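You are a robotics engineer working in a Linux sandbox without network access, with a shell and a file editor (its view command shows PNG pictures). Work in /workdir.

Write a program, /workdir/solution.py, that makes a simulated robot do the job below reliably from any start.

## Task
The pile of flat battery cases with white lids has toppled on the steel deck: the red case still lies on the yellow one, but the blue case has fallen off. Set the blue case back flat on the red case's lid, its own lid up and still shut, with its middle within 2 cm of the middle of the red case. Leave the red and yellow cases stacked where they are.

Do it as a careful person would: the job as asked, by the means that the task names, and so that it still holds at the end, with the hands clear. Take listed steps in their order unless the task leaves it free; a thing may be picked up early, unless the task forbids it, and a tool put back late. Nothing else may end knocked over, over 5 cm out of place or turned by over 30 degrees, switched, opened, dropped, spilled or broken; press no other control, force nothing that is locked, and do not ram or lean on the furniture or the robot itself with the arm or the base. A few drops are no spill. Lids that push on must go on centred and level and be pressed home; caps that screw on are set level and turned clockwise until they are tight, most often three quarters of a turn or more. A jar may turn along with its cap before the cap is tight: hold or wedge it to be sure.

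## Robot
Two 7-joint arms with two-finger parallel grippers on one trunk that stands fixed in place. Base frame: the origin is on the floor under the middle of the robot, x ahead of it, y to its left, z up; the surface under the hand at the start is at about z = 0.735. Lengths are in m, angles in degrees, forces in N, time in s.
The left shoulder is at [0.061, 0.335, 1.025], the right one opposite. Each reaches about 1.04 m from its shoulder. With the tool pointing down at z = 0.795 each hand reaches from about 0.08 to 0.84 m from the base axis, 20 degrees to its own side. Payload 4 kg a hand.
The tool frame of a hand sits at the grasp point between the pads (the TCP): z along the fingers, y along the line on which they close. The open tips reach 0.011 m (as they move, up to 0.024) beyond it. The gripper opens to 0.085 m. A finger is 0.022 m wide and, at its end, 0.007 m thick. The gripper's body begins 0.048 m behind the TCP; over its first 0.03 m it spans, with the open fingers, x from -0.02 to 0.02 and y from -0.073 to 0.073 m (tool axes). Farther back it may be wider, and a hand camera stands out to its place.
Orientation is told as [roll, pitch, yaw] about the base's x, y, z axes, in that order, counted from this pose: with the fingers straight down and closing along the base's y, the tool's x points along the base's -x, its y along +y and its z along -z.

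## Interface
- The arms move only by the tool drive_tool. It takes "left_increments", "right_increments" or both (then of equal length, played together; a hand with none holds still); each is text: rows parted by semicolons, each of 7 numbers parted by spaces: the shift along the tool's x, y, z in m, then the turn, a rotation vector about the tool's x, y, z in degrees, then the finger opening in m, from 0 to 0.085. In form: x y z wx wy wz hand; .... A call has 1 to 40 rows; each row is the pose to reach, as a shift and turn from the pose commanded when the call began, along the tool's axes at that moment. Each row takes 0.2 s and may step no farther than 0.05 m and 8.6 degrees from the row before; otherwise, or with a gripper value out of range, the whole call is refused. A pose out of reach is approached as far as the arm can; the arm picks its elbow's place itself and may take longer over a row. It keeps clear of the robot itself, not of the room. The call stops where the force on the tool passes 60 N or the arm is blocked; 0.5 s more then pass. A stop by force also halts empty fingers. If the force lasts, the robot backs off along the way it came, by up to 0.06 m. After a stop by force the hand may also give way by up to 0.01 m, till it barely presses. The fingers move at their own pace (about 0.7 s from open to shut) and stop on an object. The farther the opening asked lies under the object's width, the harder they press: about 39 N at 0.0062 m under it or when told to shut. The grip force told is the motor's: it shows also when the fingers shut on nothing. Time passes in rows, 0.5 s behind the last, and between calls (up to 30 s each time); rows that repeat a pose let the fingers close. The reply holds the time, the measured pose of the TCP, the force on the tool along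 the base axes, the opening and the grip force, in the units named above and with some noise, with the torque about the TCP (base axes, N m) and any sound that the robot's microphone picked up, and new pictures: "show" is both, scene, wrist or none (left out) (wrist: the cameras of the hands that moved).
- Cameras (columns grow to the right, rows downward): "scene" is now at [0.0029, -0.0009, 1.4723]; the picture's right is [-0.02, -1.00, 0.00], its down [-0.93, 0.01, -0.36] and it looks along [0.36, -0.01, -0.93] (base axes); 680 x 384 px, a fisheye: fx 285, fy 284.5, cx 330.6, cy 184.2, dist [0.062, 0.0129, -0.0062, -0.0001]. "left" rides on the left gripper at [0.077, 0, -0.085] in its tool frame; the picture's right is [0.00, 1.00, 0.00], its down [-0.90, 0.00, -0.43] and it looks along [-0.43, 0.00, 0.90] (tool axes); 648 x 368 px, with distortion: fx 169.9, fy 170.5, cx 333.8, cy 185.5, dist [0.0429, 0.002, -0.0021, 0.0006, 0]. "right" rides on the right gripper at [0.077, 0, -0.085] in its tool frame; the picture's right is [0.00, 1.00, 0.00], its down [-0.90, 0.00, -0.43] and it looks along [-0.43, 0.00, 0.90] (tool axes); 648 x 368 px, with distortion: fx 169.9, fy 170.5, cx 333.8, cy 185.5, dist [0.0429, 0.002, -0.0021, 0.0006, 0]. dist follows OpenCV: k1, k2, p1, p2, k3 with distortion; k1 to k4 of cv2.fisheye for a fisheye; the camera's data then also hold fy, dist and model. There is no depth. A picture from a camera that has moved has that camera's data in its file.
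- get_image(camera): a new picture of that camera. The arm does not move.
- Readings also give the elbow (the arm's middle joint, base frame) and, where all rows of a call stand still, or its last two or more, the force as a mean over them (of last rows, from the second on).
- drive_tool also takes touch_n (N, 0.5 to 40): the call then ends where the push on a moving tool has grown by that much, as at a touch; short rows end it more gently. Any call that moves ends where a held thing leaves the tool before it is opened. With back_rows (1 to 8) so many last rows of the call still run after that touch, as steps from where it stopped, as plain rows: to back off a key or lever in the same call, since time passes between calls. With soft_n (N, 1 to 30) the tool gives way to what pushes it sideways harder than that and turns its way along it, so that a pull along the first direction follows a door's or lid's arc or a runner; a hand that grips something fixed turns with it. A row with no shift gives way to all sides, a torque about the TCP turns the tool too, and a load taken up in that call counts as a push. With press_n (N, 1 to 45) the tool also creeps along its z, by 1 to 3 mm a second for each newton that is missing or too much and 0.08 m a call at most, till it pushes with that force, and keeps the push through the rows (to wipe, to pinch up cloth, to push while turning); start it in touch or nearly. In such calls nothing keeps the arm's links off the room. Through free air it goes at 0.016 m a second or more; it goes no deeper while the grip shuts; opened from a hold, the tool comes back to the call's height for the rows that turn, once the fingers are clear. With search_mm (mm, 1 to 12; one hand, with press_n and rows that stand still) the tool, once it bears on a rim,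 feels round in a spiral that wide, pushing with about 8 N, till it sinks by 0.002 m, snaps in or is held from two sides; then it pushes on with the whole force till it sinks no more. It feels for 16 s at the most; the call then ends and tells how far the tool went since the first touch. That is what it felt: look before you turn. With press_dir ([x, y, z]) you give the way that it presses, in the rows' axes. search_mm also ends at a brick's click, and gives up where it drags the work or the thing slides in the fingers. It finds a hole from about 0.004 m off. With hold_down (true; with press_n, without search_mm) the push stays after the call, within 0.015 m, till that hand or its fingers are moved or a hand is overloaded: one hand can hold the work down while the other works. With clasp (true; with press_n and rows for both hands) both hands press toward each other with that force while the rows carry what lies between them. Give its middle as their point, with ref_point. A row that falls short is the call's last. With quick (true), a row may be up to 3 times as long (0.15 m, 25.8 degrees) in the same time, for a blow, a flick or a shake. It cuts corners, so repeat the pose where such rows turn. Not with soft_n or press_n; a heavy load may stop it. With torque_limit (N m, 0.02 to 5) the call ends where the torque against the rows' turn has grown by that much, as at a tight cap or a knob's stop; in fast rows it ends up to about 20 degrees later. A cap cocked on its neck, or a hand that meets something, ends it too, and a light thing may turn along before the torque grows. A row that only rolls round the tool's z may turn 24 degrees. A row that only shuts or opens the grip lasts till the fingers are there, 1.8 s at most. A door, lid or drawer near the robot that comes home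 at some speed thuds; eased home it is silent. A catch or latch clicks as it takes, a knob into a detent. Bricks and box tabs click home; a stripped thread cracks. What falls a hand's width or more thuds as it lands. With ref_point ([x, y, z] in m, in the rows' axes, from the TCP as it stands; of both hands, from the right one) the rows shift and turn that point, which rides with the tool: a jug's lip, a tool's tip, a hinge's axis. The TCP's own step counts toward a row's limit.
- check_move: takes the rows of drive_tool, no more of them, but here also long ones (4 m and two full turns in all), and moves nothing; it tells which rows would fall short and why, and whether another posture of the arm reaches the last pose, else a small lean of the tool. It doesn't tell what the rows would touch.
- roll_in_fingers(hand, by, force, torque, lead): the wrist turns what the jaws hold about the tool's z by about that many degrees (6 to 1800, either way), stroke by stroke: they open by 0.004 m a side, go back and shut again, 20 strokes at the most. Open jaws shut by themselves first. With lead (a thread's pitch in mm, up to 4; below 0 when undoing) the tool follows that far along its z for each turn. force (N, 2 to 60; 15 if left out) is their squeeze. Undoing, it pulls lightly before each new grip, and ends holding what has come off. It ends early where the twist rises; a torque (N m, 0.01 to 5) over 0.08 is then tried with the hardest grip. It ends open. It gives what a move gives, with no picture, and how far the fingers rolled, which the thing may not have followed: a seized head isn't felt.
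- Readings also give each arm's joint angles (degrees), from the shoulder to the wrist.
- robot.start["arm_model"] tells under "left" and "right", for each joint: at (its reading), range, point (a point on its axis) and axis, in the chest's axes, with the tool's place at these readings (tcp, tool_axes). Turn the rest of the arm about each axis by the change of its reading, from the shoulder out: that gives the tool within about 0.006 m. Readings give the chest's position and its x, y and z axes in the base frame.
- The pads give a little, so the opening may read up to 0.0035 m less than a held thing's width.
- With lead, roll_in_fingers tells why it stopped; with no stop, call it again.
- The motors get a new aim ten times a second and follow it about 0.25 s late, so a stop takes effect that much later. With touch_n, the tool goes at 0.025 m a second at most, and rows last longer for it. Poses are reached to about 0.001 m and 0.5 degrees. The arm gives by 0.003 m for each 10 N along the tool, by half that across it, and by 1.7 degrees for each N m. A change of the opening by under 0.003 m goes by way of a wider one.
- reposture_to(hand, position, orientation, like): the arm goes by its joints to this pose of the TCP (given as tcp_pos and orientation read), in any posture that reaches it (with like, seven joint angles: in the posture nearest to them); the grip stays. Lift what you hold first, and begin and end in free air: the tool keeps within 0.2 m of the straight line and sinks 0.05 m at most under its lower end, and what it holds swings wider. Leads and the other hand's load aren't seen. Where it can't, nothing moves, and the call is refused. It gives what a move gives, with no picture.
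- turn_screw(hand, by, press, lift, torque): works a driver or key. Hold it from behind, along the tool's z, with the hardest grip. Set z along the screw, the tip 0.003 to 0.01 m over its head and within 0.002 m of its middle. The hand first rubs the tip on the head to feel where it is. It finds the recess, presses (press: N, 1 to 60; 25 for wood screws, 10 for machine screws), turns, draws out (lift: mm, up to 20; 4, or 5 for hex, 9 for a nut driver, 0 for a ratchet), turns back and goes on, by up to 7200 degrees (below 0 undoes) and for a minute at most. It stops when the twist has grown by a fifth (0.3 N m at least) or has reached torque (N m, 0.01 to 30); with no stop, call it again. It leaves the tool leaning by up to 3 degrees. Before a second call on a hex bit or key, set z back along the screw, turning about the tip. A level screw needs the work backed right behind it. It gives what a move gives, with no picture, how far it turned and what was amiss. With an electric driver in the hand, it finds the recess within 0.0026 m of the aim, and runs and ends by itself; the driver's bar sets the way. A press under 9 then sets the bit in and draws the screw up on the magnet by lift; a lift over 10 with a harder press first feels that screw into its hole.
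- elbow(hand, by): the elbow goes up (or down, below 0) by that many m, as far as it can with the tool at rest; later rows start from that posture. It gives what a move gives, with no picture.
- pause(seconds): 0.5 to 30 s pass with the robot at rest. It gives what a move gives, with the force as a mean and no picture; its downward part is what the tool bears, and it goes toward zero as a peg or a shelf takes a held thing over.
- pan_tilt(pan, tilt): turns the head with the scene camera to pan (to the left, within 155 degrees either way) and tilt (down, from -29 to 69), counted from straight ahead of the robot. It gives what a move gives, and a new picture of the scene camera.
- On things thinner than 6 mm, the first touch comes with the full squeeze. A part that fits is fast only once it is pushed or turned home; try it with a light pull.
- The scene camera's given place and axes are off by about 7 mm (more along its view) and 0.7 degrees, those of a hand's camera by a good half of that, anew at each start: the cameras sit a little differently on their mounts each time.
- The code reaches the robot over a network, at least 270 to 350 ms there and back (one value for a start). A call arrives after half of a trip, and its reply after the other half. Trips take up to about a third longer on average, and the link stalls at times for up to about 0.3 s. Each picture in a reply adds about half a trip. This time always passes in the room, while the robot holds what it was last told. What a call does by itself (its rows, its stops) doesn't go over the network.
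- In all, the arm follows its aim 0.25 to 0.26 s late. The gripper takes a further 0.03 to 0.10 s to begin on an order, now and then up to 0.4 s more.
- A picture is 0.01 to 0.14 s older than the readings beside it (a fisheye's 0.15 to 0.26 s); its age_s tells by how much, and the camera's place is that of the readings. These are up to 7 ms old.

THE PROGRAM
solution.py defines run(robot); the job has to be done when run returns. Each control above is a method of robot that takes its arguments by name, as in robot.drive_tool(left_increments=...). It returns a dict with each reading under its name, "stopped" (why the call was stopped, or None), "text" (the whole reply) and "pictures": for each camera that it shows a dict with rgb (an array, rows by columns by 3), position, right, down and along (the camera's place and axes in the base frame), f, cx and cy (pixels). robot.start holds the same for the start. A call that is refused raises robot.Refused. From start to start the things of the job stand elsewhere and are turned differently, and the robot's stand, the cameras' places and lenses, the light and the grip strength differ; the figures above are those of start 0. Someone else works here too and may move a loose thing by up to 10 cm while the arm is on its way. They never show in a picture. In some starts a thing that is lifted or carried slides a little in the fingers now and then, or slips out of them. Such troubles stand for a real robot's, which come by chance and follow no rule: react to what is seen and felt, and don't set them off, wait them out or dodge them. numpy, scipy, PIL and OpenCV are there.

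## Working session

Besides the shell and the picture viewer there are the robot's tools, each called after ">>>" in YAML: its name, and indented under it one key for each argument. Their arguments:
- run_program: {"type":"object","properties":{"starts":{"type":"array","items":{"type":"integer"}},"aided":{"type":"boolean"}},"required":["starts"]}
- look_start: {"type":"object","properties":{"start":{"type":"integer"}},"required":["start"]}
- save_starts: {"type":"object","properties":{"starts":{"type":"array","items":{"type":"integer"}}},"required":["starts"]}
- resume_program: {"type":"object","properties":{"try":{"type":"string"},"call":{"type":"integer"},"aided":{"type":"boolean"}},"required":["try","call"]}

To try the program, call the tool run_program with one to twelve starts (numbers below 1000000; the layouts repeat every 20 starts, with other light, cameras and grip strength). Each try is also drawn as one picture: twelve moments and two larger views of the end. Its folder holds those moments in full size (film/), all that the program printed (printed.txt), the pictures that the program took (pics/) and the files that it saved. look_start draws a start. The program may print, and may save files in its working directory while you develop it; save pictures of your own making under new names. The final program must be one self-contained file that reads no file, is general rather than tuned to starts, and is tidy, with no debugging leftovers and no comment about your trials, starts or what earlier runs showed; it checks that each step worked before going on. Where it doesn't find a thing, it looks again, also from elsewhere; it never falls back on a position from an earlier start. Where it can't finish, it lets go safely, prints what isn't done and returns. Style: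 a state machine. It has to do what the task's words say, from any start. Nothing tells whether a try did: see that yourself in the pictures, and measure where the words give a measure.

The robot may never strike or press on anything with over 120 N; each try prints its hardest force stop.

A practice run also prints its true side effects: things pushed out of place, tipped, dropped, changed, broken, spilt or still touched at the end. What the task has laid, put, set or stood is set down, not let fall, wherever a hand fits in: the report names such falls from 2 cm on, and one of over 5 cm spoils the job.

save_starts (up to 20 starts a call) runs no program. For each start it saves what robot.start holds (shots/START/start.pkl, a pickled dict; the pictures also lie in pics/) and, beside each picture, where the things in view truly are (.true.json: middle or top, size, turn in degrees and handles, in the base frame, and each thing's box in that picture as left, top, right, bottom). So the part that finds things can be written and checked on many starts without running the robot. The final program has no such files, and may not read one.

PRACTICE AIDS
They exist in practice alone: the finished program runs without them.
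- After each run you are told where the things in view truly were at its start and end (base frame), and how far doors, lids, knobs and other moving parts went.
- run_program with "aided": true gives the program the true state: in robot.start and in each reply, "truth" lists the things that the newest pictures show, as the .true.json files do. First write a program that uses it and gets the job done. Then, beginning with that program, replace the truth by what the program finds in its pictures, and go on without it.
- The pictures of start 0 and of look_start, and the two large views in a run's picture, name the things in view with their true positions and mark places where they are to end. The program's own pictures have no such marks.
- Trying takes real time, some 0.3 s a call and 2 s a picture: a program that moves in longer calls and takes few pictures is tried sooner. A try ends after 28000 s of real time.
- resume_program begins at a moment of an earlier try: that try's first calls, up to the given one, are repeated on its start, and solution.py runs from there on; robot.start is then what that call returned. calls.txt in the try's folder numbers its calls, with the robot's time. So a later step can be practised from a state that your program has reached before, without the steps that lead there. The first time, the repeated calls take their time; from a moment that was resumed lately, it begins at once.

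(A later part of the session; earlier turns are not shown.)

```bash
cd /workdir && ls && wc -l main.py && sed -n 1,420p main.py
```

```text
dev
inject.py
lib.py
logwrap.py
main.py
mk.sh
mont.py
pics
runs
shots
solution.py
start0
vis.py
845 main.py
"""Set the fallen blue battery case back on the red one.

The head camera finds the white lids and a hand's camera measures each from close by.
The hand grips the blue case's lid across its width, beside the latch tab, carries the
case just over the pile, lowers it until it touches, and checks the result.
"""

from contextlib import suppress
from enum import Enum, auto

import cv2
import numpy as np
from scipy.spatial.transform import Rotation

UP = np.array([0.0, 0.0, 1.0])

# The deck and the cases (m). A lid's frame sits in the middle of its top, x along its length.
DECK_Z = 0.735
DECK_CENTRE, DECK_HALF = (0.55, 0.0), (0.40, 0.75)
CASE_HEIGHT = 0.030
RED_TOP_Z = DECK_Z + 2 * CASE_HEIGHT
LID_HALF = np.array([0.0662, 0.0356])
LID_SKIRT = 0.010
LID_ROUNDING = 0.0012
TAB_REACH = 0.011
BODY_HALF = np.array([0.064, 0.033])

# A case counts as level below this tilt; else it may lean by about this pitch and roll (degrees).
LEVEL_TILT = 8
LEANS = ((0, 0), (-28, 0), (28, 0), (-50, 0), (50, 0), (0, -40), (0, 40))

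# The robot (m).
SHOULDERS = {"left": np.array([0.061, 0.335]), "right": np.array([0.061, -0.335])}
FINGERS_DOWN = np.diag([-1.0, 1.0, -1.0])
PAD_HALF_WIDTH = 0.0096
PAD_THICKNESS = 0.007
TIP_REACH = 0.011
OPEN = 0.085
SQUEEZE = 0.064
HELD_WIDTHS = (0.068, 0.078)

# The job (m, N).
GRIP_OFFSET = 0.037
GRIP_DEPTH = 0.010
STAND_OFF = 0.036
LOOK_Z = RED_TOP_Z + 0.11
PARK_Z = 1.0
PARK_GAP = 0.32
PARK_LIMIT = 0.5
CARRY_GAP = 0.028
CARRY_LEG = 0.07
SET_GAP = 0.012
SIGHT_OFFSET = 0.035
SIGHTED_FROM_X = 0.03
GRIPPED_FROM_X = -0.04
TOUCH_N = 3.5
PLACE_TOLERANCE = 0.012
MAX_ATTEMPTS = 9
MAX_STEPS = 120

# How far a lid's pose may be from a guess: along (m) and about (rad) its x, y and z.
FREE = (0.02, 0.02, 0.02, 0.1, 0.1, 0.2)
SAME_TILT = (0.02, 0.02, 0.02, 1e-3, 1e-3, 0.2)
SAME_PLANE = (0.02, 0.02, 1e-4, 1e-3, 1e-3, 0.2)
IN_JAWS = (0.02, 0.003, 0.02, 0.02, 0.3, 0.03)


# ---------------------------------------------------------------- geometry

def wrap(degrees):
    return (degrees + 180) % 360 - 180


def turn_z(degrees):
    return Rotation.from_euler("z", degrees, degrees=True).as_matrix()


class Pose:
    """A frame: its origin and, as columns, its axes."""

    def __init__(self, origin=(0, 0, 0), axes=np.eye(3)):
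        self.origin = np.array(origin, float)
        self.axes = np.array(axes, float)

    def __matmul__(self, other):
        return Pose(self.place(other.origin), self.axes @ other.axes)

    def place(self, points):
        return self.origin + np.asarray(points) @ self.axes.T

    def local(self, points):
        return (np.asarray(points) - self.origin) @ self.axes

    def inverse(self):
        return Pose(-self.origin @ self.axes, self.axes.T)

    def shifted(self, shift):
        return Pose(self.origin + shift, self.axes)

    def at_height(self, z):
        return Pose([*self.origin[:2], z], self.axes)

    def nudged(self, step):
        """This frame after a shift and a rotation vector (radians) in its own axes."""
        return self @ Pose(step[:3], Rotation.from_rotvec(step[3:]).as_matrix())

    def leaned(self, pitch, roll=0):
        return self.nudged([0, 0, 0, *np.radians([roll, pitch, 0])])

    def level(self):
        return Pose(self.origin, turn_z(self.yaw))

    def both_ways(self):
        return self, self @ Pose(axes=turn_z(180))

    def distance(self, other):
        return np.linalg.norm(self.origin - other.origin)

    def ground_distance(self, other):
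        return np.linalg.norm(self.origin[:2] - other.origin[:2])

    def angle(self, other):
        return np.degrees(Rotation.from_matrix(self.axes.T @ other.axes).magnitude())

    @property
    def z(self):
        return self.origin[2]

    @property
    def yaw(self):
        return np.degrees(np.arctan2(self.axes[1, 0], self.axes[0, 0]))

    @property
    def tilt(self):
        return np.degrees(np.arccos(min(1.0, abs(self.axes[2, 2]))))


GRIP_ON_LID = Pose([GRIP_OFFSET, 0, -GRIP_DEPTH], np.diag([1.0, -1.0, -1.0]))
READY_ON_LID = GRIP_ON_LID.shifted(STAND_OFF * UP)
LOOK_AT_LID = Pose([-0.025, 0, 0], GRIP_ON_LID.axes)
LOOK_AT_END = READY_ON_LID.shifted([0.05, 0, 0])


def path_between(start, goal, step, turn_step=8.0, spin=None):
    """Evenly spaced poses up to the goal, turning about the vertical by spin on the way."""
    spin = wrap(goal.yaw - start.yaw) if spin is None else spin
    lean = Rotation.from_matrix(turn_z(-spin) @ goal.axes @ start.axes.T).as_rotvec()
    turn = np.hypot(spin, np.degrees(np.linalg.norm(lean)))
    count = int(np.ceil(max(1, start.distance(goal) / step, turn / turn_step)))
    return [Pose(start.origin + share * (goal.origin - start.origin),
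                 turn_z(share * spin) @ Rotation.from_rotvec(share * lean).as_matrix() @ start.axes)
            for share in np.arange(1, count + 1) / count]


def rectangle(half, z=0.0, corner=0.0):
    """The sides +x, +y, -x, -y as lines, anticlockwise from above, short of the corners."""
    x, y = half
    sides = [[(x, corner - y, z), (x, y - corner, z)], [(x - corner, y, z), (corner - x, y, z)]]
    return np.vstack([sides, np.multiply(sides, [-1, -1, 1])])


def along_lines(lines, count):
    """Points and unit tangents, so many on each (from, to) line."""
    span = lines[:, 1] - lines[:, 0]
    share = (np.arange(count) + 0.5) / count
    points = lines[:, :1] + share[:, None] * span[:, None]
    tangents = span / np.linalg.norm(span, axis=1, keepdims=True)
    return points.reshape(-1, 3), np.repeat(tangents, count, axis=0)


def flat_grid(centre, half, cell, z):
    x, y = (centre[k] + np.arange(-half[k], half[k] + cell / 2, cell) for k in (0, 1))
    return np.stack([*np.meshgrid(x, y), np.full((len(y), len(x)), z)], axis=-1)


def lowest_point(lid):
    """The height of the lowest corner of the case under this lid."""
    return lid.place(rectangle(BODY_HALF, -CASE_HEIGHT)[:, 0])[:, 2].min()


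def is_second_layer(lid):
    return lid.tilt < LEVEL_TILT and abs(lid.z - RED_TOP_Z) < 0.012


def can_rest(lid):
    """Whether a case could lie so: level on the deck or on other cases, or with an edge on the deck."""
    floors = DECK_Z + CASE_HEIGHT * np.arange(3 if lid.tilt < LEVEL_TILT else 1)
    return np.abs(floors - lowest_point(lid)).min() < 0.011


# ---------------------------------------------------------------- vision

class View:
    """One picture with the model of the camera that took it."""

    def __init__(self, picture):
        axes = np.column_stack([picture[key] for key in ("right", "down", "along")])
        self.pose = Pose(picture["position"], axes)
        self.focal = np.array([picture["f"], picture.get("fy", picture["f"])])
        self.centre = np.array([picture["cx"], picture["cy"]])
        self.dist = np.array(picture.get("dist", np.zeros(5)), float)
        self.fisheye = picture.get("model") == "fisheye"
        self.rgb = cv2.GaussianBlur(picture["rgb"].astype(np.float32), (0, 0), 0.6)
        self.grey = self.rgb.mean(axis=2)

    def project(self, points):
        local = self.pose.local(points)
        flat = local[..., :2] / np.maximum(local[..., 2:], 1e-4)
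        r2 = (flat ** 2).sum(-1, keepdims=True) + 1e-12
        if self.fisheye:
            angle = np.arctan(np.sqrt(r2))
            flat = flat * angle * np.polyval([*self.dist[3::-1], 1.0], angle ** 2) / np.sqrt(r2)
        else:
            k1, k2, p1, p2, k3 = self.dist
            flat = (flat * np.polyval([k3, k2, k1, 1.0], r2)
                    + 2 * flat[..., :1] * flat[..., 1:] * [p1, p2] + (r2 + 2 * flat ** 2) * [p2, p1])
        return flat * self.focal + self.centre

    def read(self, pixels, colour=False):
        """The picture's values at these pixels; NaN outside it."""
        table = np.clip(pixels, -9, 9999).astype(np.float32)
        table = table if table.ndim == 3 else table.reshape(1, -1, 2)
        values = cv2.remap(self.rgb if colour else self.grey, table, None, cv2.INTER_LINEAR,
                           borderValue=(np.nan,) * 4)
        return values.reshape(pixels.shape[:-1] + values.shape[2:])

    def sample(self, points, colour=False):
        return self.read(self.project(points), colour)

    def leftward(self, points, tangents):
        """Unit vectors in the picture that point to the left of each edge."""
        along = self.project(points + 1e-3 * tangents) - self.project(points)
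        return along[:, ::-1] * [1, -1] / (np.linalg.norm(along, axis=1, keepdims=True) + 1e-9)


def find_edges(view, points, tangents, reach):
    """Search so many pixels across each model edge for a step that is bright on its left."""
    pixels, normals = view.project(points), view.leftward(points, tangents)
    offsets = np.arange(-reach - 1.5, reach + 1.6, 0.5)
    profile = view.read(pixels[:, None] + offsets[:, None] * normals[:, None])
    rise, offsets = np.nan_to_num(profile[:, 4:] - profile[:, :-4]), offsets[2:-2]
    is_peak = (rise[:, 1:-1] >= rise[:, :-2]) & (rise[:, 1:-1] >= rise[:, 2:])
    nearness = np.exp(-0.7 * (offsets[1:-1] / reach) ** 2)
    merit = np.sqrt(np.maximum(rise[:, 1:-1], 0)) * is_peak * nearness
    row, best = np.arange(len(points)), merit.argmax(axis=1) + 1
    before, peak, after = (rise[row, best + k] for k in (-1, 0, 1))
    found = offsets[best] + 0.25 * (after - before) / (np.abs(2 * peak - before - after) + 1e-6)
    contrast = peak / (np.nan_to_num(profile[row, best + 2]) + 20)
    weights = np.clip((contrast - 0.015) / 0.05, 0, 1) * (merit.max(axis=1) > 0)
    return pixels + np.clip(found, -reach, reach)[:, None] * normals, normals, weights


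def fit_edges(view, start, outline, leeway, reaches):
    """Move a frame until its outline lies on the picture's edges; tell which points do."""
    step, leeway = np.zeros(6), np.asarray(leeway, float)
    for reach in reaches:
        pose = start.nudged(step)
        points, tangents = outline(pose)
        edges, normals, weights = find_edges(view, pose.place(points), tangents @ pose.axes.T, reach)

        def misfit(trial):
            return ((view.project(start.nudged(trial).place(points)) - edges) * normals).sum(1)

        errors = misfit(step)
        slopes = np.column_stack([(misfit(step + 1e-5 * unit) - errors) / 1e-5 for unit in np.eye(6)])
        change = np.zeros(6)
        for softness in reach * np.array([1.0, 0.5, 0.3, 0.25]):
            trusted = slopes.T * weights / (1 + ((errors + slopes @ change) / softness) ** 2) ** 2
            change = -np.linalg.lstsq(trusted @ slopes + np.diag(leeway ** -2),
                                      trusted @ errors + step / leeway ** 2, rcond=None)[0]
        step = step + change
    return start.nudged(step), weights * (np.abs(misfit(step)) < 1.0)


def lid_outline(lid, eye, sides):
    """These sides of the white lid's silhouette as seen from the eye, in the lid's frame."""
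    points, tangents = along_lines(sides, 20)
    outward = np.cross(tangents, UP)
    sight = lid.local(eye) - points
    lean = np.arctan2((sight * outward).sum(1), sight[:, 2])[:, None]
    over_top = LID_ROUNDING * ((np.cos(lean) - 1) * outward - (1 + np.sin(lean)) * UP)
    return points + np.where(lean > 0, -LID_SKIRT * UP, over_top), tangents


def fit_lid(view, guess, leeway=FREE, reaches=(8, 6, 4, 3, 2), from_x=None):
    """The lid's pose near a guess, and for each side the share that is seen.

    With from_x, only the three sides of the part beyond that x count.
    """
    sides = rectangle(LID_HALF, corner=0.008)
    if from_x is not None:
        sides = np.maximum(sides[[0, 1, 3]], [from_x, -1, -1])
    lid, support = fit_edges(view, guess, lambda pose: lid_outline(pose, view.pose.origin, sides),
                             leeway, reaches)
    return lid, support.reshape(len(sides), -1).mean(axis=1)


def lid_again(view, lid, leeway, from_x=None):
    """A lid at rest measured again, or None if the picture does not show it there."""
    found, seen = fit_lid(view, lid, leeway, from_x=from_x)
    shown = seen[0] > 0.45 and seen[1:].mean() > 0.4
    return found if shown and found.distance(lid) < 0.012 and found.angle(lid) < 12 else None


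def lid_in_jaws(view, lid):
    """A held lid measured again, allowing for a slide, or None if it does not show near there."""
    guesses = [lid.nudged([x, 0, z, 0, 0, 0]).leaned(pitch)
               for x in (0, -0.012, 0.012) for z in (0, -0.008) for pitch in (0, -12)]
    fits = [fit_lid(view, guess, IN_JAWS, from_x=GRIPPED_FROM_X) for guess in guesses]
    found, seen = max(fits, key=lambda fit: fit[1].sum() - 20 * fit[0].distance(lid))
    return found if seen.min() > 0.3 and seen.mean() > 0.55 else None


def settled(view, lid):
    """A lid that does not clearly lean, measured again as a level one."""
    return fit_lid(view, lid.level(), SAME_TILT)[0].level() if lid.tilt < LEVEL_TILT else lid


def lid_guesses(view, grid, count):
    """Level poses on the grid's plane at which the picture shows a bright, lid-sized oblong."""
    cell = grid[0, 1, 0] - grid[0, 0, 0]
    top = cv2.GaussianBlur(np.log(view.sample(grid) + 20), (0, 0), 1.0)
    slope = np.nan_to_num(np.gradient(top)[::-1])
    slope /= np.hypot(*slope) + 0.02
    points, tangents = along_lines(rectangle(LID_HALF), 12)
    radius = int(np.hypot(*LID_HALF) / cell) + 1
    yaws = np.arange(0, 180, 6)
    scores = np.zeros((len(yaws), *top.shape), np.float32)
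    for score, yaw in zip(scores, yaws):
        columns, rows, _ = np.rint(points @ turn_z(yaw).T / cell).astype(int).T + radius
        inward = tangents @ turn_z(yaw + 90).T
        for axis in (0, 1):
            kernel = np.zeros((2 * radius + 1,) * 2, np.float32)
            kernel[rows, columns] = inward[:, axis] / len(points)
            score += cv2.filter2D(slope[axis], -1, kernel, borderType=cv2.BORDER_CONSTANT)
    best, best_yaw = scores.max(axis=0), yaws[scores.argmax(axis=0)]
    peaks = zip(*np.nonzero((best == cv2.dilate(best, np.ones((11, 11)))) & (best > 0.3)))
    return [Pose(grid[at], turn_z(best_yaw[at])) for at in sorted(peaks, key=lambda at: -best[at])[:count]]


def lid_white(view, lid):
    """The colour of the lit part of the lid."""
    inside = view.sample(lid.place(flat_grid((0, 0), LID_HALF - 0.01, 0.008, 0)), colour=True)
    return np.percentile(np.nan_to_num(inside), 80, axis=(0, 1)) + 1


def standing_out(view, lid):
    """The share of its border along which a plain oblong outshines what lies around it."""
    inside = view.sample(lid.place(flat_grid((0, 0), LID_HALF - 0.01, 0.004, 0)))
    if not np.isfinite(inside).all() or np.percentile(inside, 3) < 0.7 * np.percentile(inside, 90):
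        return 0.0
    rings = [view.sample(lid.place(along_lines(rectangle(LID_HALF + margin), 12)[0]))
             for margin in (-0.008, 0.014, 0.028)]
    return np.mean(rings[0] > 1.06 * np.fmax(rings[1], rings[2]))


def distinct_lids(view, fits):
    """Of (lid, support) pairs the convincing lids, best first and one for each place."""
    rated = [(seen.mean() * standing_out(view, lid), lid) for lid, seen in fits]
    lids = []
    for rating, lid in sorted(rated, key=lambda pair: -pair[0]):
        if rating > 0.55 and all(lid.ground_distance(other) > 0.03 for other in lids):
            lids.append(lid)
    return lids


def lids_from_afar(view):
    """Rough poses of the lids anywhere on the deck."""
    grid = flat_grid(DECK_CENTRE, DECK_HALF, 0.004, RED_TOP_Z - CASE_HEIGHT / 2)
    return distinct_lids(view, [fit_lid(view, guess.leaned(*lean), SAME_TILT, (3, 2.5, 2, 1.5))
                                for guess in lid_guesses(view, grid, 8) for lean in LEANS])


def lids_from_close(view, centre):
    """Exact poses of the lids around this place, level or leaning."""
    grids = [flat_grid(centre, (0.24, 0.24), 0.003, DECK_Z + layers * CASE_HEIGHT) for layers in (1, 2, 3)]
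    fits = [fit_lid(view, guess.leaned(*lean))
            for grid in grids for guess in lid_guesses(view, grid, 3) for lean in LEANS]
    return [settled(view, lid) for lid in distinct_lids(view, [fit for fit in fits if can_rest(fit[0])])]


def redness(view, lid):
    """Above zero where the body under this lid looks red, below zero where it looks blue."""
    points, tangents = along_lines(rectangle(BODY_HALF, 0.008 - CASE_HEIGHT, corner=0.008), 12)
    sight = lid.local(view.pose.origin) - points
    shown = (sight * np.cross(tangents, UP)).sum(1) > 0.36 * sight[:, 2]
    body = view.sample(lid.place(points), colour=True)[shown] / lid_white(view, lid)
    return np.nansum((body[:, 0] - body[:, 2]) / (body.sum(axis=1) + 0.15)) / max(1, len(body))


def end_face_shift(view, lid, colour, white):
    """How far the body's red or blue +x end shows from where this lid's pose has it, or None."""
    expected = np.array([BODY_HALF[0], 0.0])
    grid = flat_grid(expected, (0.025, 0.06), 0.001, 0.007 - CASE_HEIGHT)
    red, green, blue = np.moveaxis(view.sample(lid.place(grid), colour=True) / white + 0.03, -1, 0)
    mask = (red > 1.35 * green) & (blue > 0.7 * green) if colour == "red" else blue > 1.35 * red
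    count, _, boxes, middles = cv2.connectedComponentsWithStats(mask.astype(np.uint8))
    for label in range(1, count):
        if 1.4 < boxes[label, cv2.CC_STAT_HEIGHT] * 0.001 / BODY_HALF[1] < 2.4:
            return grid[0, 0, :2] + 0.001 * middles[label] - expected
    return None


def mount_error(view):
    """How far a hand's camera sits from its stated place, judged by the open finger pads.

    The view's pose and the result are in the tool's frame. Also tells how well the pads matched.
    """
    x, y, z = PAD_HALF_WIDTH, OPEN / 2, TIP_REACH
    lines = np.array([[(-x, y, z - 0.03), (-x, y, z - 0.006)],
                      [(0.006 - x, y, z), (x - 0.004, y, z)],
                      [(x, y + 0.002, z), (x, y + PAD_THICKNESS - 0.001, z)]])
    points, tangents = along_lines(np.vstack([lines, lines[:, ::-1] * [1, -1, 1]]), 12)
    shifts = np.mgrid[-10:11:1.0, -10:11:1.0, -21:22:1.5].reshape(3, -1).T / 1000 @ view.pose.axes.T
    pixels, across = view.project(points + shifts[:, None]), 1.5 * view.leftward(points, tangents)
    outside, inside = view.read(pixels + across), view.read(pixels - across)
    best = shifts[np.argmax(np.nan_to_num((outside - inside) / (outside + 20)).mean(axis=1))]
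    pads, support = fit_edges(view, Pose(best), lambda _: (points, tangents),
                              [0.005] * 3 + [1e-4] * 3, (2.5, 2, 2))
    return -pads.origin, support.reshape(2, -1).mean(axis=1).min()
```

```bash
cd /workdir && sed -n 420,850p main.py
```

```text
    return -pads.origin, support.reshape(2, -1).mean(axis=1).min()


# ---------------------------------------------------------------- the arms

class Arm:
    """One arm with its gripper and camera. Both arms share the newest readings."""

    def __init__(self, robot, side, readings):
        self.robot, self.side, self.readings = robot, side, readings
        self.opening = OPEN
        self.outward = np.sign(SHOULDERS[side][1])
        self.wrist_sign = np.sign(robot.start["arm_model"][side]["axis"][6][2])
        self.pad_pictures = []
        self.camera_error, self.pad_match = np.zeros(3), 0.0
        self.view = self.take_view(robot.start["pictures"][side])

    @property
    def pose(self):
        turn = Rotation.from_euler("xyz", self.readings[f"{self.side}_orientation"], degrees=True)
        return Pose(self.readings[f"{self.side}_tcp_pos"], turn.as_matrix() @ FINGERS_DOWN)

    @property
    def width(self):
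        return self.readings[f"{self.side}_grip_width"]

    def take_view(self, picture):
        """The picture with its camera's place corrected; averaging blurs all but the fingers."""
        if self.width > OPEN - 0.001 and self.pad_match < 0.9:
            self.pad_pictures.append(picture["rgb"])
            pads = View({**picture, "rgb": np.mean(self.pad_pictures, axis=0)})
            pads.pose = self.pose.inverse() @ pads.pose
            error, match = mount_error(pads)
            if match > max(self.pad_match, 0.6):
                self.camera_error, self.pad_match = error, match
        view = View(picture)
        view.pose = view.pose.shifted(self.pose.axes @ self.camera_error)
        return view

    def span(self, pose):
        return np.linalg.norm(pose.origin[:2] - SHOULDERS[self.side])

    def wrist_change(self, start, goal):
        """About how far the last joint turns between two poses, going the short way round."""
        (x0, y0), (x1, y1) = (pose.origin[:2] - SHOULDERS[self.side] for pose in (start, goal))
        swing = np.degrees(np.arctan2(y1, x1) - np.arctan2(y0, x0))
        return self.wrist_sign * (wrap(goal.yaw - start.yaw) - swing)

    def wrist_angle(self, goal):
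        return self.readings[f"{self.side}_joint angles"][6] + self.wrist_change(self.pose, goal)

    def spin_to(self, goal):
        """The turn about the vertical to the goal, the way round that the last joint allows."""
        angle = self.wrist_angle(goal)
        return wrap(goal.yaw - self.pose.yaw) + self.wrist_sign * (wrap(angle) - angle)

    def rows(self, path):
        steps = [self.pose.inverse() @ pose for pose in path]
        rows = [[*step.origin, *Rotation.from_matrix(step.axes).as_rotvec(degrees=True), self.opening]
                for step in steps]
        return {f"{self.side}_increments": ";".join(" ".join(f"{v:.5f}" for v in row) for row in rows)}

    def can_reach(self, first, *others):
        path = path_between(self.pose, first, 0.3, 60, self.spin_to(first))
        for goal in others:
            path += path_between(path[-1], goal, 0.3, 60)
        return "fall short" not in self.robot.check_move(**self.rows(path))["text"]

    def move(self, goal, step=0.04, spin=None, look=True, **options):
        """Go straight to the goal, settle and look. Returns why it stopped early, or None."""
        while True:
            start = self.pose
            path = path_between(start, goal, step, spin=spin)
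            last = len(path) <= 20
            path = path[:20]
            shown = {"show": "wrist"} if look else {}
            reply = self.robot.drive_tool(**self.rows(path + path[-1:] * 2), **shown, **options)
            self.readings.update(reply)
            if look:
                self.view = self.take_view(reply["pictures"][self.side])
            if last or reply["stopped"]:
                return reply["stopped"]
            if not self.is_at(path[-1], 0.02, 8):
                return "out of reach"
            spin = None if spin is None else spin - wrap(self.pose.yaw - start.yaw)

    def is_at(self, goal, distance=0.003, angle=2.0):
        return self.pose.distance(goal) < distance and self.pose.angle(goal) < angle

    def set_opening(self, opening):
        self.opening = opening
        self.move(self.pose)

    def rise_to(self, z):
        if self.pose.z < z - 0.01:
            self.move(self.pose.at_height(z), step=0.025, look=False)

    def travel(self, goal):
        """Go to a pose above the work by way of free air."""
        self.rise_to(LOOK_Z)
        return self.move(goal, spin=self.spin_to(goal))

    def park(self, work):
        """Make room for the other arm to work at these poses."""
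        x, y, z = self.pose.origin
        outermost = max(self.outward * pose.origin[1] for pose in work)
        clear_y = self.outward * min(outermost + PARK_GAP, PARK_LIMIT)
        if self.outward * (clear_y - y) > 0.02:
            self.rise_to(LOOK_Z)
            self.move(Pose([min(x, PARK_LIMIT), clear_y, max(z, PARK_Z)], self.pose.axes))


# ---------------------------------------------------------------- the job

class State(Enum):
    SEARCH = auto()
    INSPECT = auto()
    PLAN = auto()
    APPROACH = auto()
    GRIP = auto()
    LIFT = auto()
    CARRY = auto()
    SET_DOWN = auto()
    RELEASE = auto()
    VERIFY = auto()
    PUT_BACK = auto()
    LET_DOWN = auto()
    FIND_AGAIN = auto()
    DONE = auto()
    FAILED = auto()


class Setback(Exception):
    """A step did not work: what was noticed, and the state that deals with it."""

    def __init__(self, trouble, state):
        super().__init__(trouble)
        self.state = state


class Job:
    """The state machine: each state is the method of its name and returns the next state."""

    def __init__(self, robot):
        self.robot = robot
        self.readings = dict(robot.start)
        self.arms = [Arm(robot, side, self.readings) for side in SHOULDERS]
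        self.arm = None                      # the arm at work
        self.viewpoints = self.look_around()
        self.leads = []                      # rough poses of lids yet to be inspected
        self.red = self.blue = None          # the lids' poses
        self.held = None                     # the blue lid's pose in the tool's frame while gripped
        self.source = None                   # the blue lid's pose when it was first gripped
        self.attempts = []                   # the grips planned so far

    def run(self):
        state = State.SEARCH
        for _ in range(MAX_STEPS):
            try:
                state = getattr(self, state.name.lower())()
            except Setback as setback:
                state = setback.state
                print(f"{setback}; next: {state.name}")
            except self.robot.Refused as refusal:
                state = State.FAILED
                print(f"A call was refused: {refusal}")
            if state in (State.DONE, State.FAILED):
                break
        with suppress(self.robot.Refused):
            self.withdraw()
        if state is State.DONE:
            print(f"Done: the blue case lies shut on the red one, "
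                  f"{1000 * self.blue.ground_distance(self.red):.0f} mm off its middle.")
        else:
            print("Not done: the blue case is not confirmed to lie flat and centred on the red one.")

    def withdraw(self):
        if self.held:
            self.let_down()
        for arm in self.arms:
            arm.rise_to(LOOK_Z + 0.02)

    # -- finding the cases

    def head_view(self, pan):
        reply = self.robot.pan_tilt(pan=pan, tilt=60)
        self.readings.update(reply)
        return View(reply["pictures"]["scene"])

    def look_around(self):
        """Yield one wide view after another, from the head and from each hand over the deck."""
        yield self.head_view(0)
        for x, y in ((0.45, 0.3), (0.6, 0.17)):
            for arm in self.arms:
                arm.travel(Pose([x, arm.outward * y, PARK_Z], FINGERS_DOWN))
                yield arm.view
            for pan in (0, 30, -30):
                yield self.head_view(pan)

    def take_arm(self, arm, work):
        self.arm = arm
        next(other for other in self.arms if other is not arm).park(work)

    def search(self):
        """Take the next wide view and note the lids in it that are not yet known."""
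        view = next(self.viewpoints, None)
        if view is None:
            raise Setback(f"The {'blue' if self.red else 'red'} case is not to be seen", State.FAILED)
        known = [lid for lid in (self.red, self.blue) if lid]
        lids = [lid for lid in lids_from_afar(view)
                if all(lid.ground_distance(other) > 0.045 for other in known)][:3]
        self.leads = sorted(lids, key=lambda lid: -redness(view, lid))
        if not self.leads:
            return State.SEARCH
        work = known + self.leads
        self.take_arm(min(self.arms, key=lambda arm: max(map(arm.span, work))), work)
        return State.INSPECT

    def inspect(self):
        """Look down on the next lead and tell by the lid's height which case it is."""
        lead = self.leads.pop(0)
        looks = [(way.level() @ LOOK_AT_LID).at_height(LOOK_Z) for way in lead.both_ways()]
        self.arm.travel(min(looks, key=lambda look: abs(wrap(self.arm.wrist_angle(look)))))
        lids = [lid for lid in lids_from_close(self.arm.view, lead.origin)
                if is_second_layer(lid) or not self.blue]
        if lids:
            lid = min(lids, key=lead.ground_distance)
            if lid.ground_distance(lead) > 0.035:
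                self.leads.insert(0, lid)
            elif is_second_layer(lid):
                self.red = lid
            else:
                self.blue = lid
        if self.red and self.blue:
            return State.PLAN
        return State.INSPECT if self.leads else State.SEARCH

    def find_again(self):
        """Look for both cases where they were last thought to be, then all around."""
        self.held = None
        if self.arm.opening < OPEN:
            self.arm.set_opening(OPEN)
        self.leads, self.blue = (self.leads or [self.red]) + [self.blue], None
        self.viewpoints = self.look_around()
        return State.INSPECT

    # -- picking up

    def goal(self, gap=0.0):
        """The blue lid's pose when its case is this far over the red one."""
        return self.red.shifted((CASE_HEIGHT + gap) * UP)

    def is_home(self):
        goal = self.goal()
        return (self.blue.ground_distance(goal) < PLACE_TOLERANCE and abs(self.blue.z - goal.z) < 0.008
                and self.blue.tilt < 4 and self.blue.angle(goal) < 10)

    def taken(self, lid, centre, half):
        """How much of a patch just over this lid's level the pile or a dark thing takes up."""
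        points, view = lid.place(flat_grid(centre, half, 0.005, 0.015)), self.arm.view
        dark = view.sample(points) < 0.25 * lid_white(view, lid).mean()
        on_red = self.red.local(points)
        pile = (np.abs(on_red[..., :2]) < LID_HALF + [0.003, TAB_REACH]).all(-1) & (on_red[..., 2] < 0)
        return dark.mean() + 3 * pile.mean()

    def drawback(self, lid):
        """What speaks against this lid's +x end: no room, no view, a slope, an earlier attempt."""
        fingers = sum(self.taken(lid, (GRIP_OFFSET, y), (0.02, 0.015)) for y in (-0.057, 0.057))
        camera = self.taken(lid, (LID_HALF[0] + 0.02, 0), (0.015, 0.03))
        slope = max(0.0, -lid.axes[2, 0])
        tried = sum(grip.distance(lid @ GRIP_ON_LID) < 0.02 for grip in self.attempts)
        return 1000 * fingers + 400 * camera + 800 * slope + 300 * tried

    def plan(self):
        """Choose the hand, the end to grip and the way round to lay the case."""
        if len(self.attempts) >= MAX_ATTEMPTS:
            raise Setback("No attempt brought the case home", State.FAILED)
        self.leads = []
        drawbacks = [self.drawback(lid) for lid in self.blue.both_ways()]
        for arm in sorted(self.arms, key=lambda arm: arm is not self.arm):
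            self.take_arm(arm, [self.red, self.blue])
            choices = []
            for blue, drawback in zip(self.blue.both_ways(), drawbacks):
                for red in self.red.both_ways():
                    grip, lay = blue @ GRIP_ON_LID, red.shifted(CASE_HEIGHT * UP) @ GRIP_ON_LID
                    wrist = wrap(arm.wrist_angle(grip))
                    strain = max(abs(wrist), abs(wrist + arm.wrist_change(grip, lay)))
                    cost = drawback + strain + 2 * abs(wrap(red.yaw - blue.yaw))
                    choices.append((cost, blue, red, grip, lay))
            for _, blue, red, grip, lay in sorted(choices, key=lambda choice: choice[0]):
                over = lay.shifted(CARRY_GAP * UP)
                if arm.can_reach(grip.at_height(over.z), grip, grip.at_height(over.z), over, lay):
                    self.blue, self.red = blue, red
                    self.attempts.append(grip)
                    return State.APPROACH
        raise Setback("Neither hand reaches both cases", State.FAILED)

    def measure_blue(self, from_x=None):
        """Measure the resting blue lid again in the hand's newest picture."""
        lid = lid_again(self.arm.view, self.blue, SAME_TILT, from_x)
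        if lid is None:
            raise Setback("The blue case does not show where it should be", State.FIND_AGAIN)
        self.blue = lid

    def approach(self):
        """Line the open fingers up just over the blue lid, following it by eye."""
        arm = self.arm
        arm.travel((self.blue @ READY_ON_LID).at_height(LOOK_Z))
        for tolerance in (0.002, 0.002, 0.003, 0.004):
            self.measure_blue()
            ready = self.blue @ READY_ON_LID
            if arm.is_at(ready, tolerance):
                return State.VERIFY if self.is_home() else State.GRIP
            arm.move(ready, step=0.01 if arm.pose.distance(ready) < 0.02 else 0.025)
        raise Setback("The hand does not line up with the blue case", State.FIND_AGAIN)

    def grip(self):
        arm, grip = self.arm, self.blue @ GRIP_ON_LID
        if arm.move(grip, step=0.005, touch_n=TOUCH_N) and arm.pose.distance(grip) > 0.009:
            raise Setback("The fingers met something on the way down", State.FIND_AGAIN)
        self.measure_blue(GRIPPED_FROM_X)
        along, across, _ = np.abs((self.blue @ GRIP_ON_LID).local(arm.pose.origin))
        if along > 0.006 or across > 0.005:
            raise Setback("The blue case is not squarely between the fingers", State.FIND_AGAIN)
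        self.source, self.held = self.source or self.blue, arm.pose.inverse() @ self.blue
        arm.set_opening(SQUEEZE)
        self.check_hold()
        return State.LIFT

    # -- carrying and setting down

    def check_hold(self):
        """Make sure that the case is in the fingers, and measure how it sits there."""
        arm = self.arm
        self.blue = arm.pose @ self.held
        if arm.width < HELD_WIDTHS[0]:
            raise Setback(f"The fingers are empty (opening {arm.width:.3f} m)", State.FIND_AGAIN)
        lid = lid_in_jaws(arm.view, self.blue)
        if lid is None or arm.width > HELD_WIDTHS[1]:
            raise Setback("The case does not sit as it should in the fingers", State.LET_DOWN)
        self.blue, self.held = lid, arm.pose.inverse() @ lid

    def bring(self, lid, step, **options):
        """Move the held case to this pose of its lid. Returns why it stopped early, or None."""
        stopped = self.arm.move(lid @ self.held.inverse(), step=step, **options)
        self.check_hold()
        return stopped

    def hover(self, lid, tolerance):
        """Bring the case to a pose above the pile in short legs, making up for any slide."""
        for _ in range(12):
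            if self.blue.distance(lid) < tolerance and self.blue.tilt < 4:
                return True
            lack = lowest_point(lid) - lowest_point(self.blue)
            leg = path_between(self.blue, lid, CARRY_LEG, 90)[0]
            self.bring(self.blue.shifted(lack * UP) if lack > 0.01 else leg, step=0.025)
        return False

    def lift(self):
        """Ease the case up a little, and away from the pile in case it touches that."""
        away = (self.blue.origin - self.red.origin) * [1, 1, 0]
        self.bring(self.blue.shifted(0.012 * UP + 0.02 * away), step=0.006)
        return State.CARRY

    def carry(self):
        """Stop a little short of the goal, where the red lid's end shows, and measure it again."""
        self.hover(self.goal(CARRY_GAP) @ Pose([-SIGHT_OFFSET, 0, 0]), 0.008)
        red = lid_again(self.arm.view, self.red, SAME_PLANE, SIGHTED_FROM_X)
        if red is None:
            raise Setback("The red case does not show where it should be", State.PUT_BACK)
        self.red = red.level()
        return State.SET_DOWN

    def set_down(self):
        if not self.hover(self.goal(SET_GAP), 0.004):
            raise Setback("The case cannot be brought level over the red one", State.PUT_BACK)
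        touched = self.bring(self.goal(-0.010), step=0.002, touch_n=TOUCH_N)
        if not (touched and self.is_home()):
            raise Setback("The case does not rest flat on the red lid", State.CARRY)
        return State.RELEASE

    def let_go(self):
        self.arm.set_opening(OPEN)
        self.held = None
        self.arm.move(self.arm.pose @ Pose(-STAND_OFF * UP), step=0.012)

    def release(self):
        self.let_go()
        self.blue = self.blue.level()
        self.measure_blue()
        if not self.is_home():
            raise Setback("The blue case did not stay where it was laid", State.FIND_AGAIN)
        return State.VERIFY

    def verify(self):
        """Look at the pile's end: the blue body must lie under its lid and right over the red one."""
        arm = self.arm
        white = lid_white(arm.view, self.blue)
        for lid in self.blue.both_ways():
            arm.move(lid @ LOOK_AT_END, step=0.025, spin=arm.spin_to(lid @ LOOK_AT_END))
            blue = end_face_shift(arm.view, lid, "blue", white)
            red = end_face_shift(arm.view, lid.shifted(-CASE_HEIGHT * UP), "red", white)
            if blue is not None and red is not None:
                self.red = Pose(lid.place([*(red - blue), -CASE_HEIGHT]), self.red.axes)
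                if not self.is_home():
                    raise Setback("The blue case lies off the red one's middle", State.FIND_AGAIN)
                return State.DONE
        raise Setback("The blue and red bodies do not show under the top lid", State.FAILED)

    def put_back(self):
        """Return the case to where it was picked up, so that the red one can be found anew."""
        self.hover(self.source.level().at_height(self.goal(CARRY_GAP).z), 0.008)
        self.leads, self.red = [self.red], None
        return State.LET_DOWN

    def let_down(self):
        """Lower the case straight down until it touches something, and let go."""
        arm = self.arm
        arm.move(arm.pose.at_height(DECK_Z + CASE_HEIGHT - GRIP_DEPTH - 0.004), step=0.004, touch_n=TOUCH_N)
        self.blue = arm.pose @ self.held
        self.let_go()
        return State.FIND_AGAIN


def run(robot):
    Job(robot).run()
```

```bash
cd /workdir && cat inject.py logwrap.py mk.sh dev/show.py; ls runs runs/*10* | head -80
```

```text
import os as _os, re as _re
_SC=%s
_m=_re.search(r'start(\d+)',_os.getcwd())
_sc=_SC.get(int(_m[1])) if _m else None
def _raw(job,*ops,rows=None):
    a=job.arm
    r=job.robot.drive_tool(**{a.side+'_increments':rows or ';'.join(f'0 0 0 0 0 0 {o}' for o in ops)},show='wrist')
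    job.readings.update(r); a.view=a.take_view(r['pictures'][a.side])
_carry=Job.carry; _approach=Job.approach; _lift=Job.lift; _done=set()
def _c(self):
    sc=_sc
    if sc and 'c' not in _done and sc[0] in('drop','loose','lay','hang'):
        _done.add('c')
        self.hover(self.blue.at_height(self.goal(CARRY_GAP).z),0.008)
        a,b=self.blue,self.goal(CARRY_GAP)
        if sc[0]=='lay':
            src=self.source
            p=Pose(src.origin+np.array([*sc[1],0]),turn_z(src.yaw+sc[2]))
            self.bring(p.at_height(b.z),step=0.025); self.let_down(); self.blue=src; self.arm.rise_to(LOOK_Z)
            print('injected',sc); return State.APPROACH
        D=a.ground_distance(b); f=max(0,1-sc[1]/D)
        p=Pose(a.origin+f*(b.origin-a.origin)+np.array(sc[2] if len(sc)>2 else (0,0,0)),turn_z(a.yaw+f*wrap(b.yaw-a.yaw)))
        self.bring(p,step=0.025)
        if sc[0]=='drop': _raw(self,.085,.085,.085,.085,.085,.064,.064)
        elif sc[0]=='hang':
            self.bring(self.blue.shifted(-0.014*UP),step=0.01); _raw(self,.085,.085,.085,.064,.064)
        else: _raw(self,sc[3],sc[3],sc[3],.064,.064)
        print('injected',sc,self.arm.width)
        self.check_hold()
    return _carry(self)
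Job.carry=_c
def _l(self):
    sc=_sc
    if sc and 'l' not in _done and sc[0]=='slide':
        _done.add('l')
        a=self.arm; a.set_opening(OPEN)
        a.move(a.pose@Pose([sc[1],0,-sc[2]]).leaned(sc[3]),step=0.005,touch_n=4); a.set_opening(SQUEEZE)
        print('injected',sc,a.width); true=self.blue; self.check_hold(); print('err',self.blue.distance(true),self.blue.angle(true))
    return _lift(self)
Job.lift=_l
def _a(self):
    sc=_sc
    if sc and 'a' not in _done and sc[0] in('blue','red'):
        _done.add('a')
        setattr(self,sc[0],getattr(self,sc[0]).shifted(np.array(sc[1])))
        print('injected',sc)
    return _approach(self)
Job.approach=_a

import pickle as _pk
class _Log:
    def __init__(s, r):
        s._r=r; s.start=r.start; s.Refused=r.Refused; s.log=[('start',{},r.start)]
    def __getattr__(s, n):
        f=getattr(s._r,n)
        def g(**k):
            o=f(**k); s.log.append((n,k,o)); return o
        return g
def _fmt(p): return None if p is None else f"{np.round(p.origin,4).tolist()} y{p.yaw:.1f} t{p.tilt:.1f}"
_trace=[]
def _wrap(name):
    f=getattr(Job,name)
    def g(self):
        e=None
        try: r=f(self)
        except Setback as x: r=x.state; e=x
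        _trace.append(f"#{len(self.robot.log)-1} {self.readings['clock']} {name}->{r.name} {self.arm and self.arm.side} red {_fmt(self.red)} blue {_fmt(self.blue)} held {_fmt(self.held)} pad {self.arm and round(float(self.arm.pad_match),2)} stop={self.readings['stopped']}")
        if e: raise e
        return r
    setattr(Job,name,g)
for _s in State:
    if hasattr(Job,_s.name.lower()): _wrap(_s.name.lower())
_run=run
def run(robot):
    L=_Log(robot)
    try: _run(L)
    finally:
        _pk.dump(L.log,open('log.pkl','wb')); open('trace.txt','w').write('\n'.join(_trace)+'\n')
#!/bin/bash
# mk.sh '{start: scenario}'
python3 - "$1" <<'P'
import sys
m=open('/workdir/main.py').read(); inj=open('/workdir/inject.py').read().replace('_SC=%s','_SC='+sys.argv[1]) if sys.argv[1] else ''
open('/workdir/solution.py','w').write(m+inj+open('/workdir/logwrap.py').read())
P
python3 -c "import ast;ast.parse(open('/workdir/solution.py').read())"
import sys,pickle,numpy as np
from PIL import Image,ImageDraw
# show.py out cols scale run:idx ...
out,cols,scale=sys.argv[1],int(sys.argv[2]),float(sys.argv[3])
ims=[]
cache={}
for a in sys.argv[4:]:
    r,i=a.split(':'); 
    if r not in cache: cache[r]=pickle.load(open(f'/workdir/runs/{r}/log.pkl','rb'))
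    for j in i.split(','):
        p=cache[r][int(j)][2]['pictures']
        for k,v in p.items():
            im=Image.fromarray(v['rgb']); im=im.resize((int(im.width*scale),int(im.height*scale)),Image.LANCZOS)
            ImageDraw.Draw(im).text((3,3),f'{r}:{j} {k}',fill=(255,255,0)); ims.append(im)
W=max(i.width for i in ims);H=max(i.height for i in ims)
M=Image.new('RGB',(W*cols,H*((len(ims)+cols-1)//cols)))
for k,i in enumerate(ims): M.paste(i,(k%cols*W,k//cols*H))
M.save(out)
runs:
002_start0
003_start0
003_start1
003_start14
003_start19
003_start2
003_start3
003_start4
003_start5
003_start8
003_start9
004_start0
004_start10
004_start11
004_start15
004_start6
004_start7
005_start12
005_start13
005_start15
005_start16
005_start17
005_start18
005_start20
005_start21
005_start22
005_start23
005_start24
005_start25
006_start0
006_start3
006_start7
007_start1
007_start2
007_start3
007_start4
007_start5
007_start6
007_start8
007_start9
008_start10
008_start11
008_start12
008_start13
008_start19
008_start3
008_start4
008_start5
009_start0
009_start1
009_start14
009_start16
009_start17
009_start19
009_start2
009_start3
009_start6
009_start7
010_start1
010_start15
010_start18
010_start4
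010_start6
010_start9

runs/004_start10:
calls.txt
film
film.png
log.pkl
pics
printed.txt
solution.py
trace.txt

runs/008_start10:
calls.txt
film
film.png
```

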